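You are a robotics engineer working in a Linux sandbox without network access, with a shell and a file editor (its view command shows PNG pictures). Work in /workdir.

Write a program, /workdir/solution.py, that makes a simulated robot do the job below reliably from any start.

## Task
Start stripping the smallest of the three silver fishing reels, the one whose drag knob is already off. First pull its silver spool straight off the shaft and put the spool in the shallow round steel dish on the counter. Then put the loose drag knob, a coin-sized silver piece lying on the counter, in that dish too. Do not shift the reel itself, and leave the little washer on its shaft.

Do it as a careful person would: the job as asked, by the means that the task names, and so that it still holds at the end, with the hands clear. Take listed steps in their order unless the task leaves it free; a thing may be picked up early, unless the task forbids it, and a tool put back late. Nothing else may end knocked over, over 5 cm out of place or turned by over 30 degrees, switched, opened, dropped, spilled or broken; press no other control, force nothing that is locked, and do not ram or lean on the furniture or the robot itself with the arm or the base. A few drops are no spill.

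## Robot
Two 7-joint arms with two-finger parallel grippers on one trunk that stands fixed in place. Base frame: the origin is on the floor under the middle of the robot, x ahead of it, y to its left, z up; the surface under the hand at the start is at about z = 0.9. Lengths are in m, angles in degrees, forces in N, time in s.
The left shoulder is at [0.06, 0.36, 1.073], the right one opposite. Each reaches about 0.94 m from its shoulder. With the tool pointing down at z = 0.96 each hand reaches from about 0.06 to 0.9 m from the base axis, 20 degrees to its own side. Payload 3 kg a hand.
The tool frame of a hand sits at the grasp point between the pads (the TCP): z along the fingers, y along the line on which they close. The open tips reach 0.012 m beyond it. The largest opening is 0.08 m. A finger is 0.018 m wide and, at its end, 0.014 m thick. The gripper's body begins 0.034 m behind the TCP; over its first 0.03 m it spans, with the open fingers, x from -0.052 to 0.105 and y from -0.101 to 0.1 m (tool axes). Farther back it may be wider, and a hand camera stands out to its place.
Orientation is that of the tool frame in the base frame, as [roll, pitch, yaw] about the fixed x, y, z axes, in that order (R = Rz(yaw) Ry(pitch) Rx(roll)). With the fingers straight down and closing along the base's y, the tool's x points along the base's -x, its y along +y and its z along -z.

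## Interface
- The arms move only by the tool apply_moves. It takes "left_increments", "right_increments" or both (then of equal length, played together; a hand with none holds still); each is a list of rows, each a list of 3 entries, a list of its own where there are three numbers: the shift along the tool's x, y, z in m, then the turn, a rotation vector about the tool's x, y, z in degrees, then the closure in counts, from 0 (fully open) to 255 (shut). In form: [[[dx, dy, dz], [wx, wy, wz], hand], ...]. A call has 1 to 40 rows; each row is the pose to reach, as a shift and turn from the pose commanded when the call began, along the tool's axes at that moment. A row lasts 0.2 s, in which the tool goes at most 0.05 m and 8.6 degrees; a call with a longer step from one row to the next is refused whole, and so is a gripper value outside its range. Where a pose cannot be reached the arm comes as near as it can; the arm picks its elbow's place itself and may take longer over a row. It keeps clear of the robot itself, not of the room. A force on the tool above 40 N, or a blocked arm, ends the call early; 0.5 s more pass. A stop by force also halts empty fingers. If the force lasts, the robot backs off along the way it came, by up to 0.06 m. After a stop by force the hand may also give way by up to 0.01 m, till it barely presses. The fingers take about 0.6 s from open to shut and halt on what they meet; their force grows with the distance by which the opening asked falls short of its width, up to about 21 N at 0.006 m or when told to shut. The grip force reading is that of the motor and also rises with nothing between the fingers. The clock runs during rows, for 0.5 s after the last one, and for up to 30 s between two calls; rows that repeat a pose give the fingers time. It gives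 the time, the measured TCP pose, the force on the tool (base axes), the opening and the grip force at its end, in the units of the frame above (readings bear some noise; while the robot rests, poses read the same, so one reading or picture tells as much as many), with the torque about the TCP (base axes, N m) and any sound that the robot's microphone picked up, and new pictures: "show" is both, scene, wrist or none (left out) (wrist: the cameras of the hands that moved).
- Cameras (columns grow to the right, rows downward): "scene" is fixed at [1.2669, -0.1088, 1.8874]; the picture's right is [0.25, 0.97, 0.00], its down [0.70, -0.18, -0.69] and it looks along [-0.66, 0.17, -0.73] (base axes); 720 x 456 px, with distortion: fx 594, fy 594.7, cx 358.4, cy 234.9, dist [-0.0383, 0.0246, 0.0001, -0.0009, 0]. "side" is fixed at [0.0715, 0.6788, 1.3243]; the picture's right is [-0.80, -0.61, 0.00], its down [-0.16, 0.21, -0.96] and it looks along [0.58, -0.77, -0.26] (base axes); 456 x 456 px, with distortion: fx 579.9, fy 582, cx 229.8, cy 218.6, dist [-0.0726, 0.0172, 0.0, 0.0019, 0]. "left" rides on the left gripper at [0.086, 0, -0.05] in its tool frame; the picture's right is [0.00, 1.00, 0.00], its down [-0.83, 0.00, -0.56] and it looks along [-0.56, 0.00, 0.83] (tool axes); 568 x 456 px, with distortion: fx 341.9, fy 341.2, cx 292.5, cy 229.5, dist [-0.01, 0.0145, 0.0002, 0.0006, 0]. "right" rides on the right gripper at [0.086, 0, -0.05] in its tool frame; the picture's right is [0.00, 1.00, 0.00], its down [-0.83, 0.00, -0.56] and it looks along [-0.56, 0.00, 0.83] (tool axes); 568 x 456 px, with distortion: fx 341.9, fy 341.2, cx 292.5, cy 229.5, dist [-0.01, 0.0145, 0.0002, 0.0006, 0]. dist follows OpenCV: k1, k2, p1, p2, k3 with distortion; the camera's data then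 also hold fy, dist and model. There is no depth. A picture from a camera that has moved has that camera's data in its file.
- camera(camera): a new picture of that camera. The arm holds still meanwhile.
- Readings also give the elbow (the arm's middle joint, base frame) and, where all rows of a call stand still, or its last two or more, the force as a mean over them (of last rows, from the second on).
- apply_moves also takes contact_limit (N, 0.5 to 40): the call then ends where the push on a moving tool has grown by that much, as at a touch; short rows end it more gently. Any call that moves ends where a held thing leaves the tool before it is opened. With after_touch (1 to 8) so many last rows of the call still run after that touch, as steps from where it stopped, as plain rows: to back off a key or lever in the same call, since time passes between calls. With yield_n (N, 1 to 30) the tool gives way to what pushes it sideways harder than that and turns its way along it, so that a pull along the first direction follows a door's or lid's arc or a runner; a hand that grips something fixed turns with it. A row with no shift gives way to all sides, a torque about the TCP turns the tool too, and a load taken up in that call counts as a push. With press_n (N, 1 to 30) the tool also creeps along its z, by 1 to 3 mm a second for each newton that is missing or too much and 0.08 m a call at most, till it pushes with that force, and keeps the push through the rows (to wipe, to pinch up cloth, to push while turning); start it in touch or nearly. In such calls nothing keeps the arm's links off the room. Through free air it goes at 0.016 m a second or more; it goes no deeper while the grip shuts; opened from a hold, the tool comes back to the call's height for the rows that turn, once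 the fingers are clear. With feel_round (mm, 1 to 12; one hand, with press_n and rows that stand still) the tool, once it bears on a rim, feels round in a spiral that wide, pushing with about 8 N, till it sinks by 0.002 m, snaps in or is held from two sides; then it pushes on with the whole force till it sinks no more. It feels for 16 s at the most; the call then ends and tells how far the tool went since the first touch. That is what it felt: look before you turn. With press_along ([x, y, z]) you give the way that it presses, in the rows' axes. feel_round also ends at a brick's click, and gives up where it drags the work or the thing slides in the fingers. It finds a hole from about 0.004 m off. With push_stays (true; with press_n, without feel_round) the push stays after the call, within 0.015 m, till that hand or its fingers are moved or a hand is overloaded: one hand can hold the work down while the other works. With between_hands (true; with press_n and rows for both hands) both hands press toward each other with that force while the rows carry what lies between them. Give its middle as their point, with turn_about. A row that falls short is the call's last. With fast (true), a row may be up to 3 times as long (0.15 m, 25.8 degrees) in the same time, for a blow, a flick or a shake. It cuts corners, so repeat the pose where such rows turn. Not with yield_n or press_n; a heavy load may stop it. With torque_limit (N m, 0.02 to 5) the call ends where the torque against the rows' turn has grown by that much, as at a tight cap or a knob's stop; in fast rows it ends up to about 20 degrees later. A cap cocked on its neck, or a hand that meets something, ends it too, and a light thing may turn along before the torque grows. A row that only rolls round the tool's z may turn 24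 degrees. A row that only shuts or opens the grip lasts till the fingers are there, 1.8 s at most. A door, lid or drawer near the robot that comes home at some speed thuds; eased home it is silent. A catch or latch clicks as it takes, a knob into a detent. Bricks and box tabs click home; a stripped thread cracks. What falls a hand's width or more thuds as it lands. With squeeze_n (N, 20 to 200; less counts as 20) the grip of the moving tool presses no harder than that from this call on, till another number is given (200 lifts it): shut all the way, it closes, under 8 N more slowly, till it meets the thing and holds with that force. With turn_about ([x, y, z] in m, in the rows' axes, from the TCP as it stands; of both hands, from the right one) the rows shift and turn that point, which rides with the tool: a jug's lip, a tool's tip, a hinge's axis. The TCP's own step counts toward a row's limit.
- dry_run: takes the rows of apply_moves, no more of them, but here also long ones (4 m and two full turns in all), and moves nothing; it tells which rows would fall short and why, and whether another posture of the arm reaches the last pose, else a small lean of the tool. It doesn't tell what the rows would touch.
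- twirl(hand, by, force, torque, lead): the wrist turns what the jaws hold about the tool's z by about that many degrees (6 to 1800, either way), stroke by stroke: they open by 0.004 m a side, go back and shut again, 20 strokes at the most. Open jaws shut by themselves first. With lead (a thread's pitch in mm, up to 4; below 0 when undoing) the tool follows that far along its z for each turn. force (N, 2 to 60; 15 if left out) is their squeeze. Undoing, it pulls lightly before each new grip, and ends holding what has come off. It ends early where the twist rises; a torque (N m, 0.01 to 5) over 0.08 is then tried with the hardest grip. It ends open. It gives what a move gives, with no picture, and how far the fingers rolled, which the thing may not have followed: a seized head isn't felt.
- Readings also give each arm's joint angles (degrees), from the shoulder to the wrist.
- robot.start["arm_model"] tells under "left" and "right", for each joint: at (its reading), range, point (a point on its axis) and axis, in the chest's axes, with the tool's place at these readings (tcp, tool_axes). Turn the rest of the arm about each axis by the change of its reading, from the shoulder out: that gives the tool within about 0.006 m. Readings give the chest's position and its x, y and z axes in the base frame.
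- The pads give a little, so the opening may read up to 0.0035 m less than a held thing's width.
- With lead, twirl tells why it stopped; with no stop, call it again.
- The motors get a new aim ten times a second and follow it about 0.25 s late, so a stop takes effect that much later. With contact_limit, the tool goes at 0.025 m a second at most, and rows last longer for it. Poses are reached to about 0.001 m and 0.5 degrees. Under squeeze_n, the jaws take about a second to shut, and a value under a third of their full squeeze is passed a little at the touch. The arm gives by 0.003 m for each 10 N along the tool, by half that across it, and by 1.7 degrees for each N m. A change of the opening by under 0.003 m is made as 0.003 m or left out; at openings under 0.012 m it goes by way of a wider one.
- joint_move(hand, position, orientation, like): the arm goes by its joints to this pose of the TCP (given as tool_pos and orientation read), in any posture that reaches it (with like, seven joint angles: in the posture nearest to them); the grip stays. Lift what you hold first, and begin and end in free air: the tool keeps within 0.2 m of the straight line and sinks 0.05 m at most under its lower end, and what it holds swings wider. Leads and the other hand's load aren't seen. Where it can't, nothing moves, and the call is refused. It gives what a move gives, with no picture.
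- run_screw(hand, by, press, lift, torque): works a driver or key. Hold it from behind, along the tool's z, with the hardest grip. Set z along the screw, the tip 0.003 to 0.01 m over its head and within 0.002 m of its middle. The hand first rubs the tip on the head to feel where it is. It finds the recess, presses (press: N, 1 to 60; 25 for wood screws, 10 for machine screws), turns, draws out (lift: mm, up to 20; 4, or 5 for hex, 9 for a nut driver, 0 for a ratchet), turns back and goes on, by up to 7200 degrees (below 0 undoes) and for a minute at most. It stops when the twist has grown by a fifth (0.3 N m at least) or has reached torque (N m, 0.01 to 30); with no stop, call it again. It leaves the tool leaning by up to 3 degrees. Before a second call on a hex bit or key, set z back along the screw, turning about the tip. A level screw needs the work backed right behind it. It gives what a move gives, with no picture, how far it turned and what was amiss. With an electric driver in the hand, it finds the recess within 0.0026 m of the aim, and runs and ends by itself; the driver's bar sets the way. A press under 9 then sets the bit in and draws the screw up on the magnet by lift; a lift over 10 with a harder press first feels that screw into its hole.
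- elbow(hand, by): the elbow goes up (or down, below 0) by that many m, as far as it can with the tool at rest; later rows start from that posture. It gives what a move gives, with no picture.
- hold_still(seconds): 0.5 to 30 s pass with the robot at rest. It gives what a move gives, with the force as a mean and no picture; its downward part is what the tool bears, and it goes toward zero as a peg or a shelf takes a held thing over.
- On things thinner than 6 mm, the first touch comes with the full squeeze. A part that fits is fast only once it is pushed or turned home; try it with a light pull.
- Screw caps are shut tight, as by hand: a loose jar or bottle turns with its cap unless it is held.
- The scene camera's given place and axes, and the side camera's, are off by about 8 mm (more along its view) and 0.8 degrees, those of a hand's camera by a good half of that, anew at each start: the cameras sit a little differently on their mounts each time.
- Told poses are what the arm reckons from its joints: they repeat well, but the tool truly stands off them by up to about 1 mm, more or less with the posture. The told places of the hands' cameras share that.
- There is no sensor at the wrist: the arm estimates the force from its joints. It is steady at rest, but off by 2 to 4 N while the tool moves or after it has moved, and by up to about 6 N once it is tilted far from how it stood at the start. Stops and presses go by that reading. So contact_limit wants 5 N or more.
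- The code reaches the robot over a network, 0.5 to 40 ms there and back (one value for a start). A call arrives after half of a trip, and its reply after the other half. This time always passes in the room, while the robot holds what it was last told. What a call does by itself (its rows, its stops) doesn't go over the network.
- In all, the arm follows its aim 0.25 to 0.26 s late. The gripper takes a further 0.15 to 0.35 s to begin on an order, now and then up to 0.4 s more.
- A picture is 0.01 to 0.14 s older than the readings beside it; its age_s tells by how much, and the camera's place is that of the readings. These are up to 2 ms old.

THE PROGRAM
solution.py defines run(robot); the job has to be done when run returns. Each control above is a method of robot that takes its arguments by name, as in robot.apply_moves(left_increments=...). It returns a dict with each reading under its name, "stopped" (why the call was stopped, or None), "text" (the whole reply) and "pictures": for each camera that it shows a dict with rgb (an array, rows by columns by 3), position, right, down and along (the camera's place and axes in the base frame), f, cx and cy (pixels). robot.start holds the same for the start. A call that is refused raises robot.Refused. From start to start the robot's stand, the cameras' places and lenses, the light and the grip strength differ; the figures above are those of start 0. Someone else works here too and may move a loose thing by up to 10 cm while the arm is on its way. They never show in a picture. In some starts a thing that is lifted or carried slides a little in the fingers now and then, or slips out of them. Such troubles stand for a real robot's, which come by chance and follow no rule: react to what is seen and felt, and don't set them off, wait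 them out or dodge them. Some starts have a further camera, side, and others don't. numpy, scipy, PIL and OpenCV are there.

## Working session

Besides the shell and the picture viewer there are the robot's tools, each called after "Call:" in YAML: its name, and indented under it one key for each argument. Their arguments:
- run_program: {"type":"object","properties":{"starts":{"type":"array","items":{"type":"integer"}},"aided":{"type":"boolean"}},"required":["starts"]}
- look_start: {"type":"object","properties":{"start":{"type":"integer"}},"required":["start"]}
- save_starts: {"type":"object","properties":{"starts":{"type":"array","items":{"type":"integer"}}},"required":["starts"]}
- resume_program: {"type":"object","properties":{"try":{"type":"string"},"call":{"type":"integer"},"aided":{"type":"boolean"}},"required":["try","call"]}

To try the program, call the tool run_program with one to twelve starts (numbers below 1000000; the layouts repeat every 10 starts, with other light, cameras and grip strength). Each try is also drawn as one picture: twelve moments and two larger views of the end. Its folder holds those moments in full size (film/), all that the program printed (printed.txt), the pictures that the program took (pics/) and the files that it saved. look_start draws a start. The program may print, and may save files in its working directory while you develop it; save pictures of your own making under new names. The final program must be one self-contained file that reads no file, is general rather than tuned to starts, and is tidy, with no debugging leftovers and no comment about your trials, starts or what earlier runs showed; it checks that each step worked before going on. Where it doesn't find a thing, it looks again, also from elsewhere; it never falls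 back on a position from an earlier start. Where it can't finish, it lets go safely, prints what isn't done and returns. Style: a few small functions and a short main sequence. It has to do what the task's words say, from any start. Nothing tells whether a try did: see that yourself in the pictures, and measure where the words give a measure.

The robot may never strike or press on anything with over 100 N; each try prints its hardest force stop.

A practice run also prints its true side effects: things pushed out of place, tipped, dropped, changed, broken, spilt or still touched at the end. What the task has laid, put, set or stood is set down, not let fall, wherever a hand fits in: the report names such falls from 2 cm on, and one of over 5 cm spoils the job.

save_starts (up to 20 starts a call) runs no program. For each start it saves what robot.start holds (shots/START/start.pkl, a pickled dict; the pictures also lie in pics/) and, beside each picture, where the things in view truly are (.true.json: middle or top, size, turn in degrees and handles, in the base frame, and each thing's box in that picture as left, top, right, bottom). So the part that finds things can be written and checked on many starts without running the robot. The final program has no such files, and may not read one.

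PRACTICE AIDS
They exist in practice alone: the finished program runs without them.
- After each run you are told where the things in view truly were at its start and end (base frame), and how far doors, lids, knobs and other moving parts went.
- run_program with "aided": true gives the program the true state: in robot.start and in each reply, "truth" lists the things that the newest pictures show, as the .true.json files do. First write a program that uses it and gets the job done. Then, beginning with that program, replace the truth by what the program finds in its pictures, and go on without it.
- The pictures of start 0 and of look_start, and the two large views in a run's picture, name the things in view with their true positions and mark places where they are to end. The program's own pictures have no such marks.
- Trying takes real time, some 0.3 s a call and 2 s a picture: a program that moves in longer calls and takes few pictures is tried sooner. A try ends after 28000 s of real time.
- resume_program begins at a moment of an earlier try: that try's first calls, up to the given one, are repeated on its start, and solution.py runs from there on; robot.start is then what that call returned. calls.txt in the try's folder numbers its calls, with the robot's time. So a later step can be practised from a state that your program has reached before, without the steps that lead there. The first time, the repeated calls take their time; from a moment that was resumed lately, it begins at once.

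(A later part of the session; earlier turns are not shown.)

Call:
run_program:
  starts: [6]
  aided: true

```text
start 6: the program ran to its end; ended at 168 s after 126 calls; force stops 0; side effects: none; picture: runs/011_start6/film.png
truly, at the start (base frame, m): small silver reel middle [0.644, 0.064, 0.938], turned -103.0 degrees; small silver reel spool middle [0.672, 0.081, 0.962], turned -103.0 degrees; parts dish middle [0.423, -0.1, 0.911], turned -90.0 degrees; small silver reel drag knob middle [0.707, -0.015, 0.906], turned -90.0 degrees; large silver reel bail middle [0.698, -0.34, 0.996], turned to -0.0 degrees (shut 0.0, open 118.0); large silver reel drag knob middle [0.727, -0.316, 1.005], turned -115.0 degrees; bronze reel bail middle [0.651, 0.348, 1.0], turned to -0.0 degrees (shut 0.0, open 118.0); large silver reel spool middle [0.725, -0.335, 0.982], turned -115.0 degrees; small silver reel bail middle [0.691, 0.093, 0.959], turned to -0.0 degrees (shut 0.0, open 118.0); bronze reel drag knob middle [0.628, 0.378, 1.002], turned -93.0 degrees; bronze reel spool middle [0.632, 0.36, 0.98], turned -93.0 degrees; small silver reel rotor middle [0.673, 0.068, 0.946], turned to -0.0 degrees (shut 0.0, open 360.0); bronze reel rotor middle [0.636, 0.344, 0.96], turned to -0.0 degrees (shut 0.0, open 360.0); bronze reel middle [0.598, 0.332, 0.949], turned -93.0 degrees; large silver reel rotor middle [0.723, -0.352, 0.962], turned to 0.0 degrees (shut 0.0, open 360.0); medium silver reel drag knob middle [0.723, -0.181, 0.99], turned -129.0 degrees
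truly, at the end (base frame, m): small silver reel middle [0.643, 0.063, 0.938], turned -104.0 degrees; small silver reel spool middle [0.411, -0.082, 0.923], turned -147.0 degrees; parts dish middle [0.422, -0.1, 0.911], turned -90.0 degrees; small silver reel drag knob middle [0.435, -0.122, 0.91], turned -60.0 degrees; bronze reel drag knob middle [0.628, 0.378, 1.002], turned -93.0 degrees; bronze reel spool middle [0.632, 0.36, 0.98], turned -93.0 degrees; bronze reel bail middle [0.651, 0.348, 1.0], turned to -0.0 degrees (shut 0.0, open 118.0); bronze reel rotor middle [0.636, 0.344, 0.96], turned to -0.0 degrees (shut 0.0, open 360.0); large silver reel bail middle [0.698, -0.34, 0.996], turned to -0.0 degrees (shut 0.0, open 118.0); bronze reel middle [0.598, 0.332, 0.949], turned -93.0 degrees; bronze reel anti-reverse switch middle [0.664, 0.328, 0.944], turned to -22.0 degrees (shut -22.0, open 22.0); bronze reel crank middle [0.638, 0.367, 0.917], turned to -0.0 degrees (shut 0.0, open 360.0); bronze reel grip middle [0.641, 0.421, 0.917], turned to 0.0 degrees (shut 0.0, open 360.0); large silver reel drag knob middle [0.727, -0.316, 1.005], turned -115.0 degrees; crumpled tissue middle [0.615, -0.272, 0.912], its own corners [[0.636, -0.201, 0.911], [0.681, -0.221, 0.914], [0.589, -0.338, 0.9], [0.569, -0.344, 0.91]], 20% lying open; large silver reel spool middle [0.725, -0.335, 0.982], turned -115.0 degrees
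truly, parts that move: large silver reel bail turns from 0 (shut) to 118 (open) degrees: -0 at the start, -0 to -0 on the way, -0 at the end; bronze reel bail turns from 0 (shut) to 118 (open) degrees: -0 at the start, -0 to -0 on the way, -0 at the end; small silver reel bail turns from 0 (shut) to 118 (open) degrees: -0 at the start, -0 to -0 on the way, -0 at the end; small silver reel rotor turns from 0 (shut) to 360 (open) degrees: -0 at the start, -3.4 to -0 on the way, -3.3 at the end; bronze reel rotor turns from 0 (shut) to 360 (open) degrees: -0 at the start, -0 to -0 on the way, -0 at the end; large silver reel rotor turns from 0 (shut) to 360 (open) degrees: 0 at the start, 0 to 0 on the way, 0 at the end; medium silver reel bail turns from 0 (shut) to 118 (open) degrees: -0 at the start, -0 to -0 on the way, -0 at the end; bronze reel anti-reverse switch turns from -22 (shut) to 22 (open) degrees: -22 at the start, -22 to -22 on the way, -22 at the end
```

```bash
cd /workdir; ls; ls runs; cat mk.sh; wc -l src/*.py; cat runs/011_start6/trace.txt | head -150
```

```text
base.py
coll.py
dev.py
devlog.py
fing.py
geo.py
ld.py
main_a1.py
main_x1.py
main_x2.py
main_x3.py
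main_x4.py
main_x5.py
main_x6.py
main_x7.py
mk.sh
mont.py
pics
runs
s1.py
s2.py
shots
solution.py
src
start0
summ.py
t1.py
t2.py
t3.py
u1.py
u10.py
u11.py
u2.py
u3.py
u4.py
u5.py
u6.py
u7.py
u8.py
u9.py
v
vis.py
x0.npy
x3.npy
z1.py
002_start0
003_start0
004_start0
005_start3
006_start3
007_start1
007_start2
008_start4
008_start5
008_start6
008_start7
008_start8
008_start9
009_start10
009_start18
010_start9
011_start6
#!/bin/bash
cd /workdir; cat src/[a-e]_*.py "$@" > solution.py; python3 -c "import solution" ; rm -f trace.txt
  181 src/a_views.py
  120 src/b_models.py
   83 src/c_relief.py
  100 src/d_arm.py
  383 src/e_bench.py
  867 total
48 best_match dish 20 0.76@[423.1 -99.3 898.4]z1 
48 best_match knobless reel 20 0.48@[670.8  81.  960.9]az94 
74 still_there knobless reel 3 0.55@[671.4  80.8 962.3]az95 
79 still_there knobless reel 4 0.52@[671.3  80.7 961.9]az95 
82 still_there knobless reel 1 0.48@[671.4  80.5 961.9]az95 
83 shut right 0.0018 [599.7  73.  946.8]y-84
85 spool_on_shaft [670.3  79.8 961.6]y-5 
92 shut left 0.042 [669.6  92.  975.6]y78
96 draw_spool True 
105 plan_set_down [412.6 -81.1 940.4]y33 
109 carry z [966, 966, 966, 966, 966, 966, 966, 966, 966, 966, 966, 966, 966, 966, 966]
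109 best_match dish 1 0.40@[423.2 -99.4 898.4]z1 
112 touch [412.6 -81.5 942. ]y33
112 still_there dish 1 0.37@[ 423.6 -100.   898.4]z1 
113 set_down True 
124 still_there dish 4 0.58@[422.7 -99.3 900.4]z1 
124 best_match spool 4 0.64@[411.3 -80.9 922.6]z1 
124 lie_in_dish True 
124 best_match drag knob 20 0.61@[707.7 -14.8 897.6]z1 
124 plan_grasp right w27 90 0 
134 still_there drag knob 3 0.55@[707.4 -14.  898.9]z1 
139 touch [707.3 -13.6 912.4]y90
139 still_there drag knob 1 0.42@[707.2 -13.1 898.9]z1 
141 shut right 0.0262 [707.3 -13.6 912.4]y90
141 pick_up drag knob right 
141 plan_set_down [ 434.7 -120.1  914.4]y120 
145 carry z [940, 940, 940, 940, 940, 940, 940, 940, 940, 940, 940, 940, 940, 940, 940, 940]
145 best_match dish 1 None 
146 best_match dish 1 0.61@[422.8 -98.7 898.4]z1 
152 touch [ 434.7 -120.6  915.9]y120
152 still_there dish 1 0.38@[423.  -98.7 898.4]z1 
153 set_down True 
164 still_there dish 4 0.62@[422.  -99.5 899.5]z1 
164 best_match spool 4 0.62@[410.2 -80.8 922.3]z1 
164 best_match drag knob 4 0.56@[ 434.2 -121.2  903.2]z1 
164 lie_in_dish True 
```

```bash
cd /workdir; cat src/a_views.py src/b_models.py
```

```text
"""Pull the spool off the knobless fishing reel, then put spool and drag knob in the steel dish.

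Things are found by matching their edges, given as curves in space, to several pictures of the
hand cameras at once. Lengths are in metres unless they are multiplied by MM.
"""
import itertools
from collections import namedtuple

import cv2
import numpy as np
from scipy import ndimage
from scipy.optimize import least_squares
from scipy.spatial import cKDTree
from scipy.spatial.transform import Rotation

MM = 0.001
X, Y, Z = np.eye(3)
COUNTER = 0.9                                     # nominal height of the counter
AREA = np.array([[0.2, -0.56], [0.92, 0.56]])     # what the hands can reach of it

Pose = namedtuple("Pose", "at axes")
EYE = Pose(np.array([0.086, 0.0, -0.05]),         # a hand camera's nominal pose in the tool frame
           np.array([[0.0, -0.8266, -0.5628], [1.0, 0.0, 0.0], [0.0, -0.5628, 0.8266]]))


class GiveUp(Exception):
    """The job cannot be carried on."""


# ---------------------------------------------------------------- geometry

def unit(v):
    return np.asarray(v, float) / np.linalg.norm(v, axis=-1, keepdims=True)


def frame(z, towards):
    """Axes with the given z, and x as near to `towards` as can be."""
    y = unit(np.cross(z, towards))
    return np.column_stack([np.cross(y, unit(z)), y, unit(z)])


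def turn(axis, degrees):
    return Rotation.from_rotvec(np.multiply.outer(degrees, axis), degrees=True).as_matrix()


def grid(*ranges):
    return np.stack(np.meshgrid(*ranges, indexing="ij"), -1).reshape(-1, len(ranges))


def placed(points, pose):
    return points @ pose.axes.T + pose.at


def climb(score, start, span, rounds, steps=5, shrink=0.6):
    """Maximise a score over ever finer grids."""
    best, span = np.array(start, float), np.array(span, float)
    offsets = grid(*[np.linspace(-1, 1, steps) if s else [0.0] for s in span])
    for i in range(rounds):
        trials = best + offsets * span * shrink ** i
        scores = score(trials)
        best = trials[scores.argmax()]
    return best, scores.max()


# ---------------------------------------------------------------- pictures

def finger_boxes(gap):
    """Opposite corners of boxes round both fingers, in the tool frame."""
    parts = np.array([[[-9, 0, -9], [9, 14, 12]], [[-11, 0, -22], [11, 21, -9]], [[-11, 0, -34], [11, 26, -22]]]) * MM
    one = parts + Y * gap / 2
    return np.concatenate([one, one * [1, -1, 1]])


def sample(image, pixels):
    flat = pixels.reshape(-1, 2).astype(np.float32)
    padded = np.pad(flat, ((0, -len(flat) % 1024), (0, 0))).reshape(-1, 1024, 2)
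    values = cv2.remap(image, padded, None, cv2.INTER_LINEAR).reshape(-1, *image.shape[2:])
    return values[:len(flat)].reshape(pixels.shape[:-1] + image.shape[2:])


class View:
    """An undistorted hand camera picture. `eye` is the camera's pose and `boxes` hide parts, both in the tool frame."""

    def __init__(self, picture, tool, eye, boxes):
        self.tool = tool
        self.mount(eye)
        self.lens = np.array([[picture["f"], 0, picture["cx"]], [0, picture["fy"], picture["cy"]], [0, 0, 1]])
        self.size = picture["rgb"].shape[1::-1]
        maps = cv2.initUndistortRectifyMap(self.lens, np.array(picture["dist"]), None, self.lens, self.size, cv2.CV_32F)
        self.rgb = cv2.remap(picture["rgb"], *maps, cv2.INTER_CUBIC, borderMode=cv2.BORDER_REPLICATE)
        self.light = np.log(cv2.cvtColor(self.rgb, cv2.COLOR_RGB2GRAY).astype(np.float32) + 20)
        clear = np.ones(self.light.shape, np.uint8)
        for box in boxes:
            outline = cv2.convexHull(self.project(placed(grid(*box.T), tool)).round().astype(np.int32))
            cv2.fillConvexPoly(clear, outline, 0)
        self.clear = cv2.erode(clear, np.ones((7, 7), np.uint8), borderValue=0).astype(np.float32)
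        self.fields = {}

    def mount(self, eye):
        self.origin, self.axes = placed(eye.at, self.tool), self.tool.axes @ eye.axes

    def rays(self, pixels):
        return unit(np.column_stack([pixels, np.ones(len(pixels))]) @ np.linalg.inv(self.lens).T @ self.axes.T)

    def project(self, points):
        q = (points - self.origin) @ (self.axes @ self.lens.T)
        return q[..., :2] / np.maximum(q[..., 2:], MM)

    def heading(self, points, tangents):
        """Pixels of points on a curve, and the curve's direction there as a unit complex number."""
        matrix = (self.axes @ self.lens.T).astype(np.float32)
        q, d = (points - self.origin.astype(np.float32)) @ matrix, tangents @ matrix
        pixels = q[..., :2] / np.maximum(q[..., 2:], MM)
        along = d[..., :2] - pixels * d[..., 2:]
        along = along[..., 0] + 1j * along[..., 1]
        return pixels, along / (abs(along) + 1e-6)

    def slope(self, blur):
        smooth = cv2.GaussianBlur(self.light, (0, 0), blur)
        return np.dstack([cv2.Sobel(smooth, -1, 1, 0), cv2.Sobel(smooth, -1, 0, 1)]) / 8

    def edges(self, spread):
        """Per pixel: the edge's direction as a double angle, smeared by `spread`, and whether it is in sight."""
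        if spread not in self.fields:
            gx, gy = self.slope(0.7).transpose(2, 0, 1)
            field = np.dstack([gy * gy - gx * gx, -2 * gx * gy]) / (gx * gx + gy * gy + 0.04 ** 2)[..., None]
            if spread:
                field = cv2.GaussianBlur(field, (0, 0), spread)
            self.fields[spread] = np.dstack([field * self.clear[..., None], self.clear])
        return self.fields[spread]


def eye_from_pads(picture, tool, gap):
    """How the camera sits on its mount, from where the edges of the dark finger pads appear."""
    view = View(picture, tool, EYE, [])
    ends = np.array([[[8.8, 9.0, 11], [8.8, 9.0, -4]], [[8, 8.4, -4.2], [-8, 8.4, -4.2]]]) * MM + Y * gap / 2
    ends = np.concatenate([ends, ends[:, ::-1] * [1, -1, 1]])
    points = placed(np.vstack([np.linspace(a, b, 13)[2:-2] for a, b in ends]), tool)
    along = view.heading(points, np.repeat(ends[:, 1] - ends[:, 0], 9, 0) @ tool.axes.T)[1]
    seen = (points - view.origin) @ view.axes

    def contrast(blur):
        slope = view.slope(blur)

        def score(mounts):
            q = (seen - mounts[:, None, :3]) @ turn(Z, mounts[:, 3]) @ view.lens.T
            g = sample(slope, q[..., :2] / q[..., 2:])
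            rise = g[..., 0] * along.imag - g[..., 1] * along.real
            return (np.sign(rise) * np.sqrt(abs(rise))).mean(1)
        return score

    rough, _ = climb(contrast(2.0), np.zeros(4), [15 * MM, 15 * MM, 24 * MM, 0], rounds=1, steps=35)
    fine, _ = climb(contrast(1.0), rough, [MM, MM, MM, 0.9], rounds=8)
    return Pose(placed(fine[:3], EYE), EYE.axes @ turn(Z, fine[3]))


def eye_from_features(views, eye):
    """Swing a camera about the finger pads until the rays to features that its pictures share meet."""
    sift, matcher = cv2.SIFT_create(contrastThreshold=0.02), cv2.BFMatcher()
    features = {v: sift.detectAndCompute(cv2.cvtColor(v.rgb, cv2.COLOR_RGB2GRAY), v.clear.astype(np.uint8)) for v in views}
    pairs = []
    for a, b in itertools.combinations([v for v in views if len(features[v][0]) > 20], 2):
        (points_a, looks_a), (points_b, looks_b) = features[a], features[b]
        good = [m for m, rival in matcher.knnMatch(looks_a, looks_b, k=2) if m.distance < 0.7 * rival.distance]
        if len(good) > 15 and np.linalg.norm(a.origin - b.origin) > 0.03:
            pairs.append((a, b, [points_a[m.queryIdx].pt for m in good], [points_b[m.trainIdx].pt for m in good]))

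    def swung(spin):
        return Pose(turn(spin, 1) @ eye.at, turn(spin, 1) @ eye.axes)

    def misses(spin):
        for view in views:
            view.mount(swung(spin))
        return np.concatenate([spin] + [a.lens[0, 0] * (unit(np.cross(b.origin - a.origin, a.rays(p))) * b.rays(q)).sum(1)
                                        for a, b, p, q in pairs])

    spin = np.zeros(3)
    for tolerance in (2.0, 0.5):
        spin = least_squares(misses, spin, loss="cauchy", f_scale=tolerance).x
    misses(spin)
    return swung(spin)


# ---------------------------------------------------------------- shapes
# An outline is an array of edge samples: a point, the edge's direction, the side from which it shows.

def ring(radius, height, out=0.0, up=0.0, count=24):
    """A circle about z (mm) that shows from its outside, from above, or (neither given) from anywhere."""
    radial = turn(Z, np.linspace(0, 360, count, endpoint=False)) @ X
    return np.stack([(radius * radial + height * Z) * MM, np.cross(Z, radial), out * radial + up * Z], 1)


def flank(radius, height):
    """Lines along z round a cylinder (mm): its contour, and the streaks that shiny metal shows."""
    samples = ring(radius, height, out=1)
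    samples[:, 1] = Z
    return samples


def wire(*corners, count):
    """A line through corners (mm) that shows from anywhere."""
    steps = np.linspace(0, len(corners) - 1, count)
    points = np.column_stack([np.interp(steps, range(len(corners)), c) for c in np.transpose(corners)]) * MM
    return np.stack([points, unit(np.gradient(points, axis=0)), 0 * points], 1)


FACE = np.vstack([ring(2.8, 14.7, up=1, count=8), ring(11.2, 15, up=1), ring(15.3, 17, up=1), ring(21.8, 16, 1, 1.5)])
SPOOL_ENDS = np.vstack([FACE, ring(21.8, 13.5, 1), ring(22, -1.5, 1), ring(22.3, -19, 1, -1.5)])
SPOOL_SIDES = np.vstack([ring(15.3, 17, up=1), ring(21.8, 13.5, 1), ring(21.5, -1, 1), ring(22, -19.5, 1, -1.5),
                         flank(22.3, -8), flank(22.3, -16), flank(13, 7)])
# The reel's frame sits in the middle of its spool: x towards the foot, y away from the crank, z along the shaft.
BAIL = wire((-35, -27, 5), (-41, -16, 8.5), (-43, 0, 10), (-40, 13, 10), (-31, 26, 8.5), (-17, 33.5, 5.5), count=20)
STEM = np.vstack([wire((28, 1.5, -39), (60, 2, -31), count=8), wire((28, 2, -45), (48, 1, -39), count=6)])
FOOT = np.vstack([wire((71, 5.4, -52), (70, 4, -9), count=12), wire((71, -5.4, -52), (70, -4, -9), count=8)])

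# A grip, in the thing's frame: where the fingertips go (mm), the line they close along (None: any), its width (mm).
Grip = namedtuple("Grip", "tips line width")
# A way to rest on the counter: the origin's height (mm), the axes at yaw 0, whether yaw shows,
# the radius and the top (mm) of the room taken up, and the grips.
Rest = namedtuple("Rest", "outline height axes directed radius top grips")
Thing = namedtuple("Thing", "name least_score rests")
Found = namedtuple("Found", "score pose rest")

LEVEL = np.eye(3)
DISH = Thing("dish", 0.4, [
    Rest(np.vstack([ring(63, 18, count=32), ring(56.5, 18, count=32), ring(49.2, 2)]), 0, LEVEL, False, 63, 20, [])])
DISH_WALL = np.vstack([ring(r, h, count=72) for r, h in ((52, 9), (56, 19), (63, 20))])[:, 0]
DISH_FLOOR, DISH_FLOOR_RADIUS = 4 * MM, 50 * MM
REEL = Thing("knobless reel", 0.3, [
    Rest(np.vstack([FACE, ring(22, -1.5, 1, count=16), BAIL, STEM, FOOT]), 62, turn(Y, 40) @ turn(Z, 77), True, 23, 82, [])])
SPOOL = Thing("spool", 0.22, [
    Rest(SPOOL_ENDS, 19, LEVEL, False, 23, 38, [Grip((0, 0, 7), None, 43)]),
    Rest(SPOOL_ENDS, 19, turn(X, 180), False, 23, 38, [Grip((0, 0, -5), None, 44)]),
    Rest(SPOOL_SIDES, 22, turn(Y, 91), True, 26, 45, [Grip((12, 0, -10), Y, 44), Grip((-6, 0, 0), Z, 38)])])
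KNOB = Thing("drag knob", 0.3, [
    Rest(ring(13.8, 3, count=32), 0, LEVEL, False, 14, 12, [Grip((0, 0, 0), None, 27)])])


# ---------------------------------------------------------------- matching

def agreement(views, outline, places, axes, blur):
    """How well an outline lies on the pictures' edges at each place (with its axes), from -1 to 1."""
    turned = (outline @ np.swapaxes(axes, -1, -2)[..., None, :, :]).astype(np.float32)
    points = turned[..., 0, :] + places[:, None].astype(np.float32)
    total, seen = np.zeros((2, len(places)))
    for view in views:
        sight = (view.origin - places).astype(np.float32)
        spread = blur * view.lens[0, 0] / np.linalg.norm(sight.mean(0))
        shows = (turned[..., 2, :] @ sight[..., None])[..., 0] >= 0
        pixels, along = view.heading(points, turned[..., 1, :])
        along *= along
        edge = sample(view.edges(round(2 * spread) / 2), pixels)
        total += ((edge[..., 0] * along.real + edge[..., 1] * along.imag) * shows).sum(1)
        seen += (edge[..., 2] * shows).sum(1)
    return total / np.maximum(seen, 0.4 * len(outline) * min(len(views), 4))


def refine(views, rest, pose):
    """The best match within a few millimetres and degrees of a pose. One picture can't tell the height."""
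    def moved(steps):
        return pose.at + steps[..., :3] * MM, turn(Z, steps[..., 3]) @ pose.axes

    step, span = np.zeros(4), np.array([3, 3, 2.5 * (len(views) > 1), 6 * (rest.directed and len(views) > 1)])
    for blur, share in ((1.2 * MM, 1), (0.5 * MM, 0.25)):
        step, score = climb(lambda s: agreement(views, rest.outline, *moved(s), blur), step, span * share, rounds=4)
    return Found(score, Pose(*moved(step)), rest)


def is_bright(views, point):
    """Whether what lies at a point is about as light as its pictures, as silver is and black plastic isn't."""
    patch = point + ring(5, 0)[:, 0]
    tones = [sample(v.light, v.project(patch)).mean() - np.median(v.light)
             for v in views if sample(v.clear, v.project(patch)).min() > 0.9]
    return bool(tones) and np.median(tones) > -0.4


def search(views, rest, spots, floor):
    """The few best matches of a silver thing that rests in this way at one of the spots (x, y)."""
    places = np.column_stack([spots, np.full(len(spots), floor + rest.height * MM)])
    attitudes = turn(Z, np.arange(0, 360, 10) if rest.directed else [0]) @ rest.axes
    parts = np.array_split(places, len(places) // 1000 + 1)
    scores = np.array([np.concatenate([agreement(views, rest.outline[::2], part, axes, 1.6 * MM) for part in parts])
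                       for axes in attitudes])
    matches = []
    while len(matches) < 4 and scores.max() > 0:
        attitude, spot = np.unravel_index(scores.argmax(), scores.shape)
        matches.append(refine(views, rest, Pose(places[spot], attitudes[attitude])))
        scores[:, np.linalg.norm(places - places[spot], axis=1) < 10 * MM] = 0
    return [match for match in matches if rest.top > 15 or is_bright(views, match.pose.at)]


def best_match(views, thing, spots, floor):
    """The thing, resting in any of its ways at one of the spots, or None."""
    matches = [match for rest in thing.rests if len(spots) for match in search(views, rest, spots, floor)]
    return max((m for m in matches if m.score >= thing.least_score), key=lambda m: m.score, default=None)


def spots_round(point, reach):
    """Places on a 3 mm grid over the counter within reach of a point."""
    spots = grid(*[np.arange(a, b, 3 * MM) for a, b in AREA.T])
    return spots[np.linalg.norm(spots - point[:2], axis=1) < reach]
```

```bash
cd /workdir; cat src/c_relief.py src/d_arm.py
```

```text
# ---------------------------------------------------------------- what stands on the counter

def detail(view):
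    """Fine texture at half size with even contrast, and whether it is in sight."""
    fine = cv2.GaussianBlur(view.light, (0, 0), 1.0) - cv2.GaussianBlur(view.light, (0, 0), 3.5)
    fine *= view.clear / np.sqrt(cv2.GaussianBlur(fine * fine, (0, 0), 5) + 0.02 ** 2)
    return fine[::2, ::2].copy()


def depth_points(view, others, details):
    """The points that one picture shows, by sweeping a level plane until the other pictures agree."""
    def to_pixels(v, level):
        return np.diag([0.5, 0.5, 1]) @ v.lens @ v.axes.T @ np.column_stack([X, Y, level * Z - v.origin])

    own = details[view]
    levels = view.origin[2] - 1 / np.linspace(1 / 0.12, 1 / 1.3, 130)
    scores = np.zeros((len(levels),) + own.shape, np.float32)
    for score, level in zip(scores, levels):
        back = np.linalg.inv(to_pixels(view, level))
        for other in others:
            score += cv2.warpPerspective(details[other], to_pixels(other, level) @ back, own.shape[::-1],
                                         flags=cv2.INTER_LINEAR | cv2.WARP_INVERSE_MAP)
        score[:] = cv2.GaussianBlur(score * own, (0, 0), 2.0) / len(others)
    rows, columns = np.nonzero(scores.max(0) > 0.2)
    rays = view.rays(2 * np.column_stack([columns, rows]))
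    return view.origin + rays * ((levels[scores.argmax(0)[rows, columns]] - view.origin[2]) / rays[:, 2])[:, None]


def relief(views):
    """The tops of what stands on the counter, as points on which at least three pictures agree."""
    details = {view: detail(view) for view in views}
    cell, low = 4 * MM, np.append(AREA[0], COUNTER - 0.02)
    votes = np.zeros(((np.append(AREA[1], COUNTER + 0.2) - low) / cell).astype(int))
    for view in views:
        others = sorted(views, key=lambda v: np.linalg.norm(v.origin - view.origin))[1:6]
        cells = ((depth_points(view, others, details) - low) // cell).astype(int)
        mine = np.zeros(votes.shape, bool)
        mine[tuple(cells[((cells >= 0) & (cells < votes.shape)).all(1)].T)] = True
        mine[..., 1:] |= mine[..., :-1]
        votes += mine
    labels, _ = ndimage.label(votes >= 3, np.ones((3, 3, 3)))
    solid = (labels > 0) & (np.bincount(labels.ravel())[labels] >= 12)
    columns = np.argwhere(solid.any(2))
    tops = (solid * np.arange(solid.shape[2])).max(2)[tuple(columns.T)]
    return low + (np.column_stack([columns, tops]) + [0.5, 0.5, 0]) * cell


def spots_under(tops, height):
    """Places over the counter with a patch of tops round them at about this height."""
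    spots = spots_round(AREA.mean(0), np.inf)
    level = cKDTree(tops[abs(tops[:, 2] - height) < 14 * MM, :2])
    return spots[level.query_ball_point(spots, 22 * MM, return_length=True) >= 20]


# ---------------------------------------------------------------- room for the hands

HAND = np.array([[[-22, -102, -60], [22, 102, -34]], [[-32, -102, -110], [32, 102, -50]],
                 [[-52, -18, -110], [-20, 18, -34]], [[68, -18, -110], [106, 18, -34]]]) * MM


def clearances(pose, boxes, points):
    """For each box of a hand in this pose, its distance from the nearest of the points."""
    near = (points[np.linalg.norm(points - pose.at, axis=1) < 0.17] - pose.at) @ pose.axes
    outside = np.maximum(boxes.min(1)[:, None] - near, near - boxes.max(1)[:, None]).clip(0)
    return np.linalg.norm(outside, axis=2).min(1, initial=0.05)


def crowding(pose, boxes, points):
    return np.exp(-clearances(pose, boxes, points) / (8 * MM)).sum()


def bulk(found):
    """Points on the top and the side of the room that a thing takes up."""
    rest = found.rest
    rings = [ring(rest.radius * r, rest.top * h - rest.height) for r, h in ((1, 1), (0.5, 1), (1, 0.6), (1, 0.3))]
    return found.pose.at + np.vstack(rings)[:, 0]


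def apart(a, b):
    """The level distance between points."""
    return np.linalg.norm((a - b)[..., :2], axis=-1)


# ---------------------------------------------------------------- arms

# What a hand holds, in the tool frame: the box round it, the middle of its underside, and which way is up.
Load = namedtuple("Load", "box base up")
ABOVE_ALL = COUNTER + 0.19      # fingers at this height pass over everything on the counter


def upright(at, yaw=0.0, lean=0.0):
    """Fingers down; the camera on the robot's side at yaw 0; lean tips the fingers away from the camera."""
    return Pose(np.array(at, float), turn(Z, yaw) @ turn(Y, -lean) @ frame(-Z, -X))


def shifted(pose, by):
    return Pose(pose.at + by, pose.axes)


def raised(pose, height):
    return shifted(pose, max(height - pose.at[2], 0) * Z)


def angle(a, b):
    return np.degrees(Rotation.from_matrix(a.axes.T @ b.axes).magnitude())


def between(a, b, pace):
    """Poses on the straight way from a to b, one for each row."""
    spin = Rotation.from_matrix(a.axes.T @ b.axes).as_rotvec(degrees=True)
    count = int(max(np.linalg.norm(b.at - a.at) / pace, angle(a, b) / 8)) + 1
    return [Pose(a.at + (b.at - a.at) * t, a.axes @ turn(spin, t)) for t in np.arange(1, count + 1) / count]


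class Arm:
    def __init__(self, robot, side):
        self.robot, self.side = robot, side
        self.sign = 1 if side == "left" else -1
        self.closure, self.load = 0, None
        self.note(robot.start)
        self.eye = eye_from_pads(robot.start["pictures"][side], self.pose, self.gap)

    def note(self, reply):
        axes = Rotation.from_euler("xyz", reply[self.side + "_orientation"], degrees=True).as_matrix()
        self.pose = Pose(np.array(reply[self.side + "_tool_pos"]), axes)
        self.gap = reply[self.side + "_finger_gap"]
        if self.gap < 3 * MM or "left the tool" in (reply["stopped"] or ""):
            self.load = None

    def boxes(self):
        """Boxes round the fingers and what they hold."""
        return np.array([*finger_boxes(self.gap)] + ([self.load.box] if self.load else []))

    def look(self):
        return View(self.robot.camera(camera=self.side)["pictures"][self.side], self.pose, self.eye, self.boxes())

    def rows(self, poses):
        at, axes = self.pose
        spins = [Rotation.from_matrix(axes.T @ pose.axes).as_rotvec(degrees=True) for pose in poses]
        return {self.side + "_increments": [[((pose.at - at) @ axes).tolist(), spin.tolist(), self.closure]
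                                            for pose, spin in zip(poses, spins)]}

    def reaches(self, *poses):
        try:
            return "fall short" not in self.robot.dry_run(**self.rows(poses))["text"]
        except self.robot.Refused:
            return False

    def move(self, *poses, pace=0.04, **options):
        """Go straight from pose to pose. True if the hand got there and nothing stopped it."""
        way = [step for a, b in zip((self.pose,) + poses, poses) for step in between(a, b, pace)] + [poses[-1]]
        for i in range(0, len(way), 40):
            reply = self.robot.apply_moves(**self.rows(way[i:i + 40]), **options)
            self.note(reply)
            if reply["stopped"]:
                return False
        return np.linalg.norm(self.pose.at - poses[-1].at) < 5 * MM

    def creep(self, pose, limit=8):
        """Go slowly, and stop at a touch."""
        return self.move(pose, pace=4 * MM, contact_limit=limit)

    def travel(self, pose):
        """Go up, across above everything, and down."""
        return self.move(raised(self.pose, ABOVE_ALL), raised(pose, ABOVE_ALL), pose)

    def park(self):
        self.travel(upright([0.45, 0.38 * self.sign, COUNTER + 0.3]))

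    def jaws(self, opening):
        self.closure = round(255 * (1 - min(opening / 0.08, 1)))
        self.note(self.robot.apply_moves(**self.rows([self.pose])))

    def shut_on(self, width):
        """Shut the fingers. True if they hold something about this wide."""
        self.jaws(0)
        return abs(self.gap - width) < min(4 * MM, 0.6 * width)

    def release(self):
        self.load = None
        self.jaws(self.gap + 10 * MM)
```

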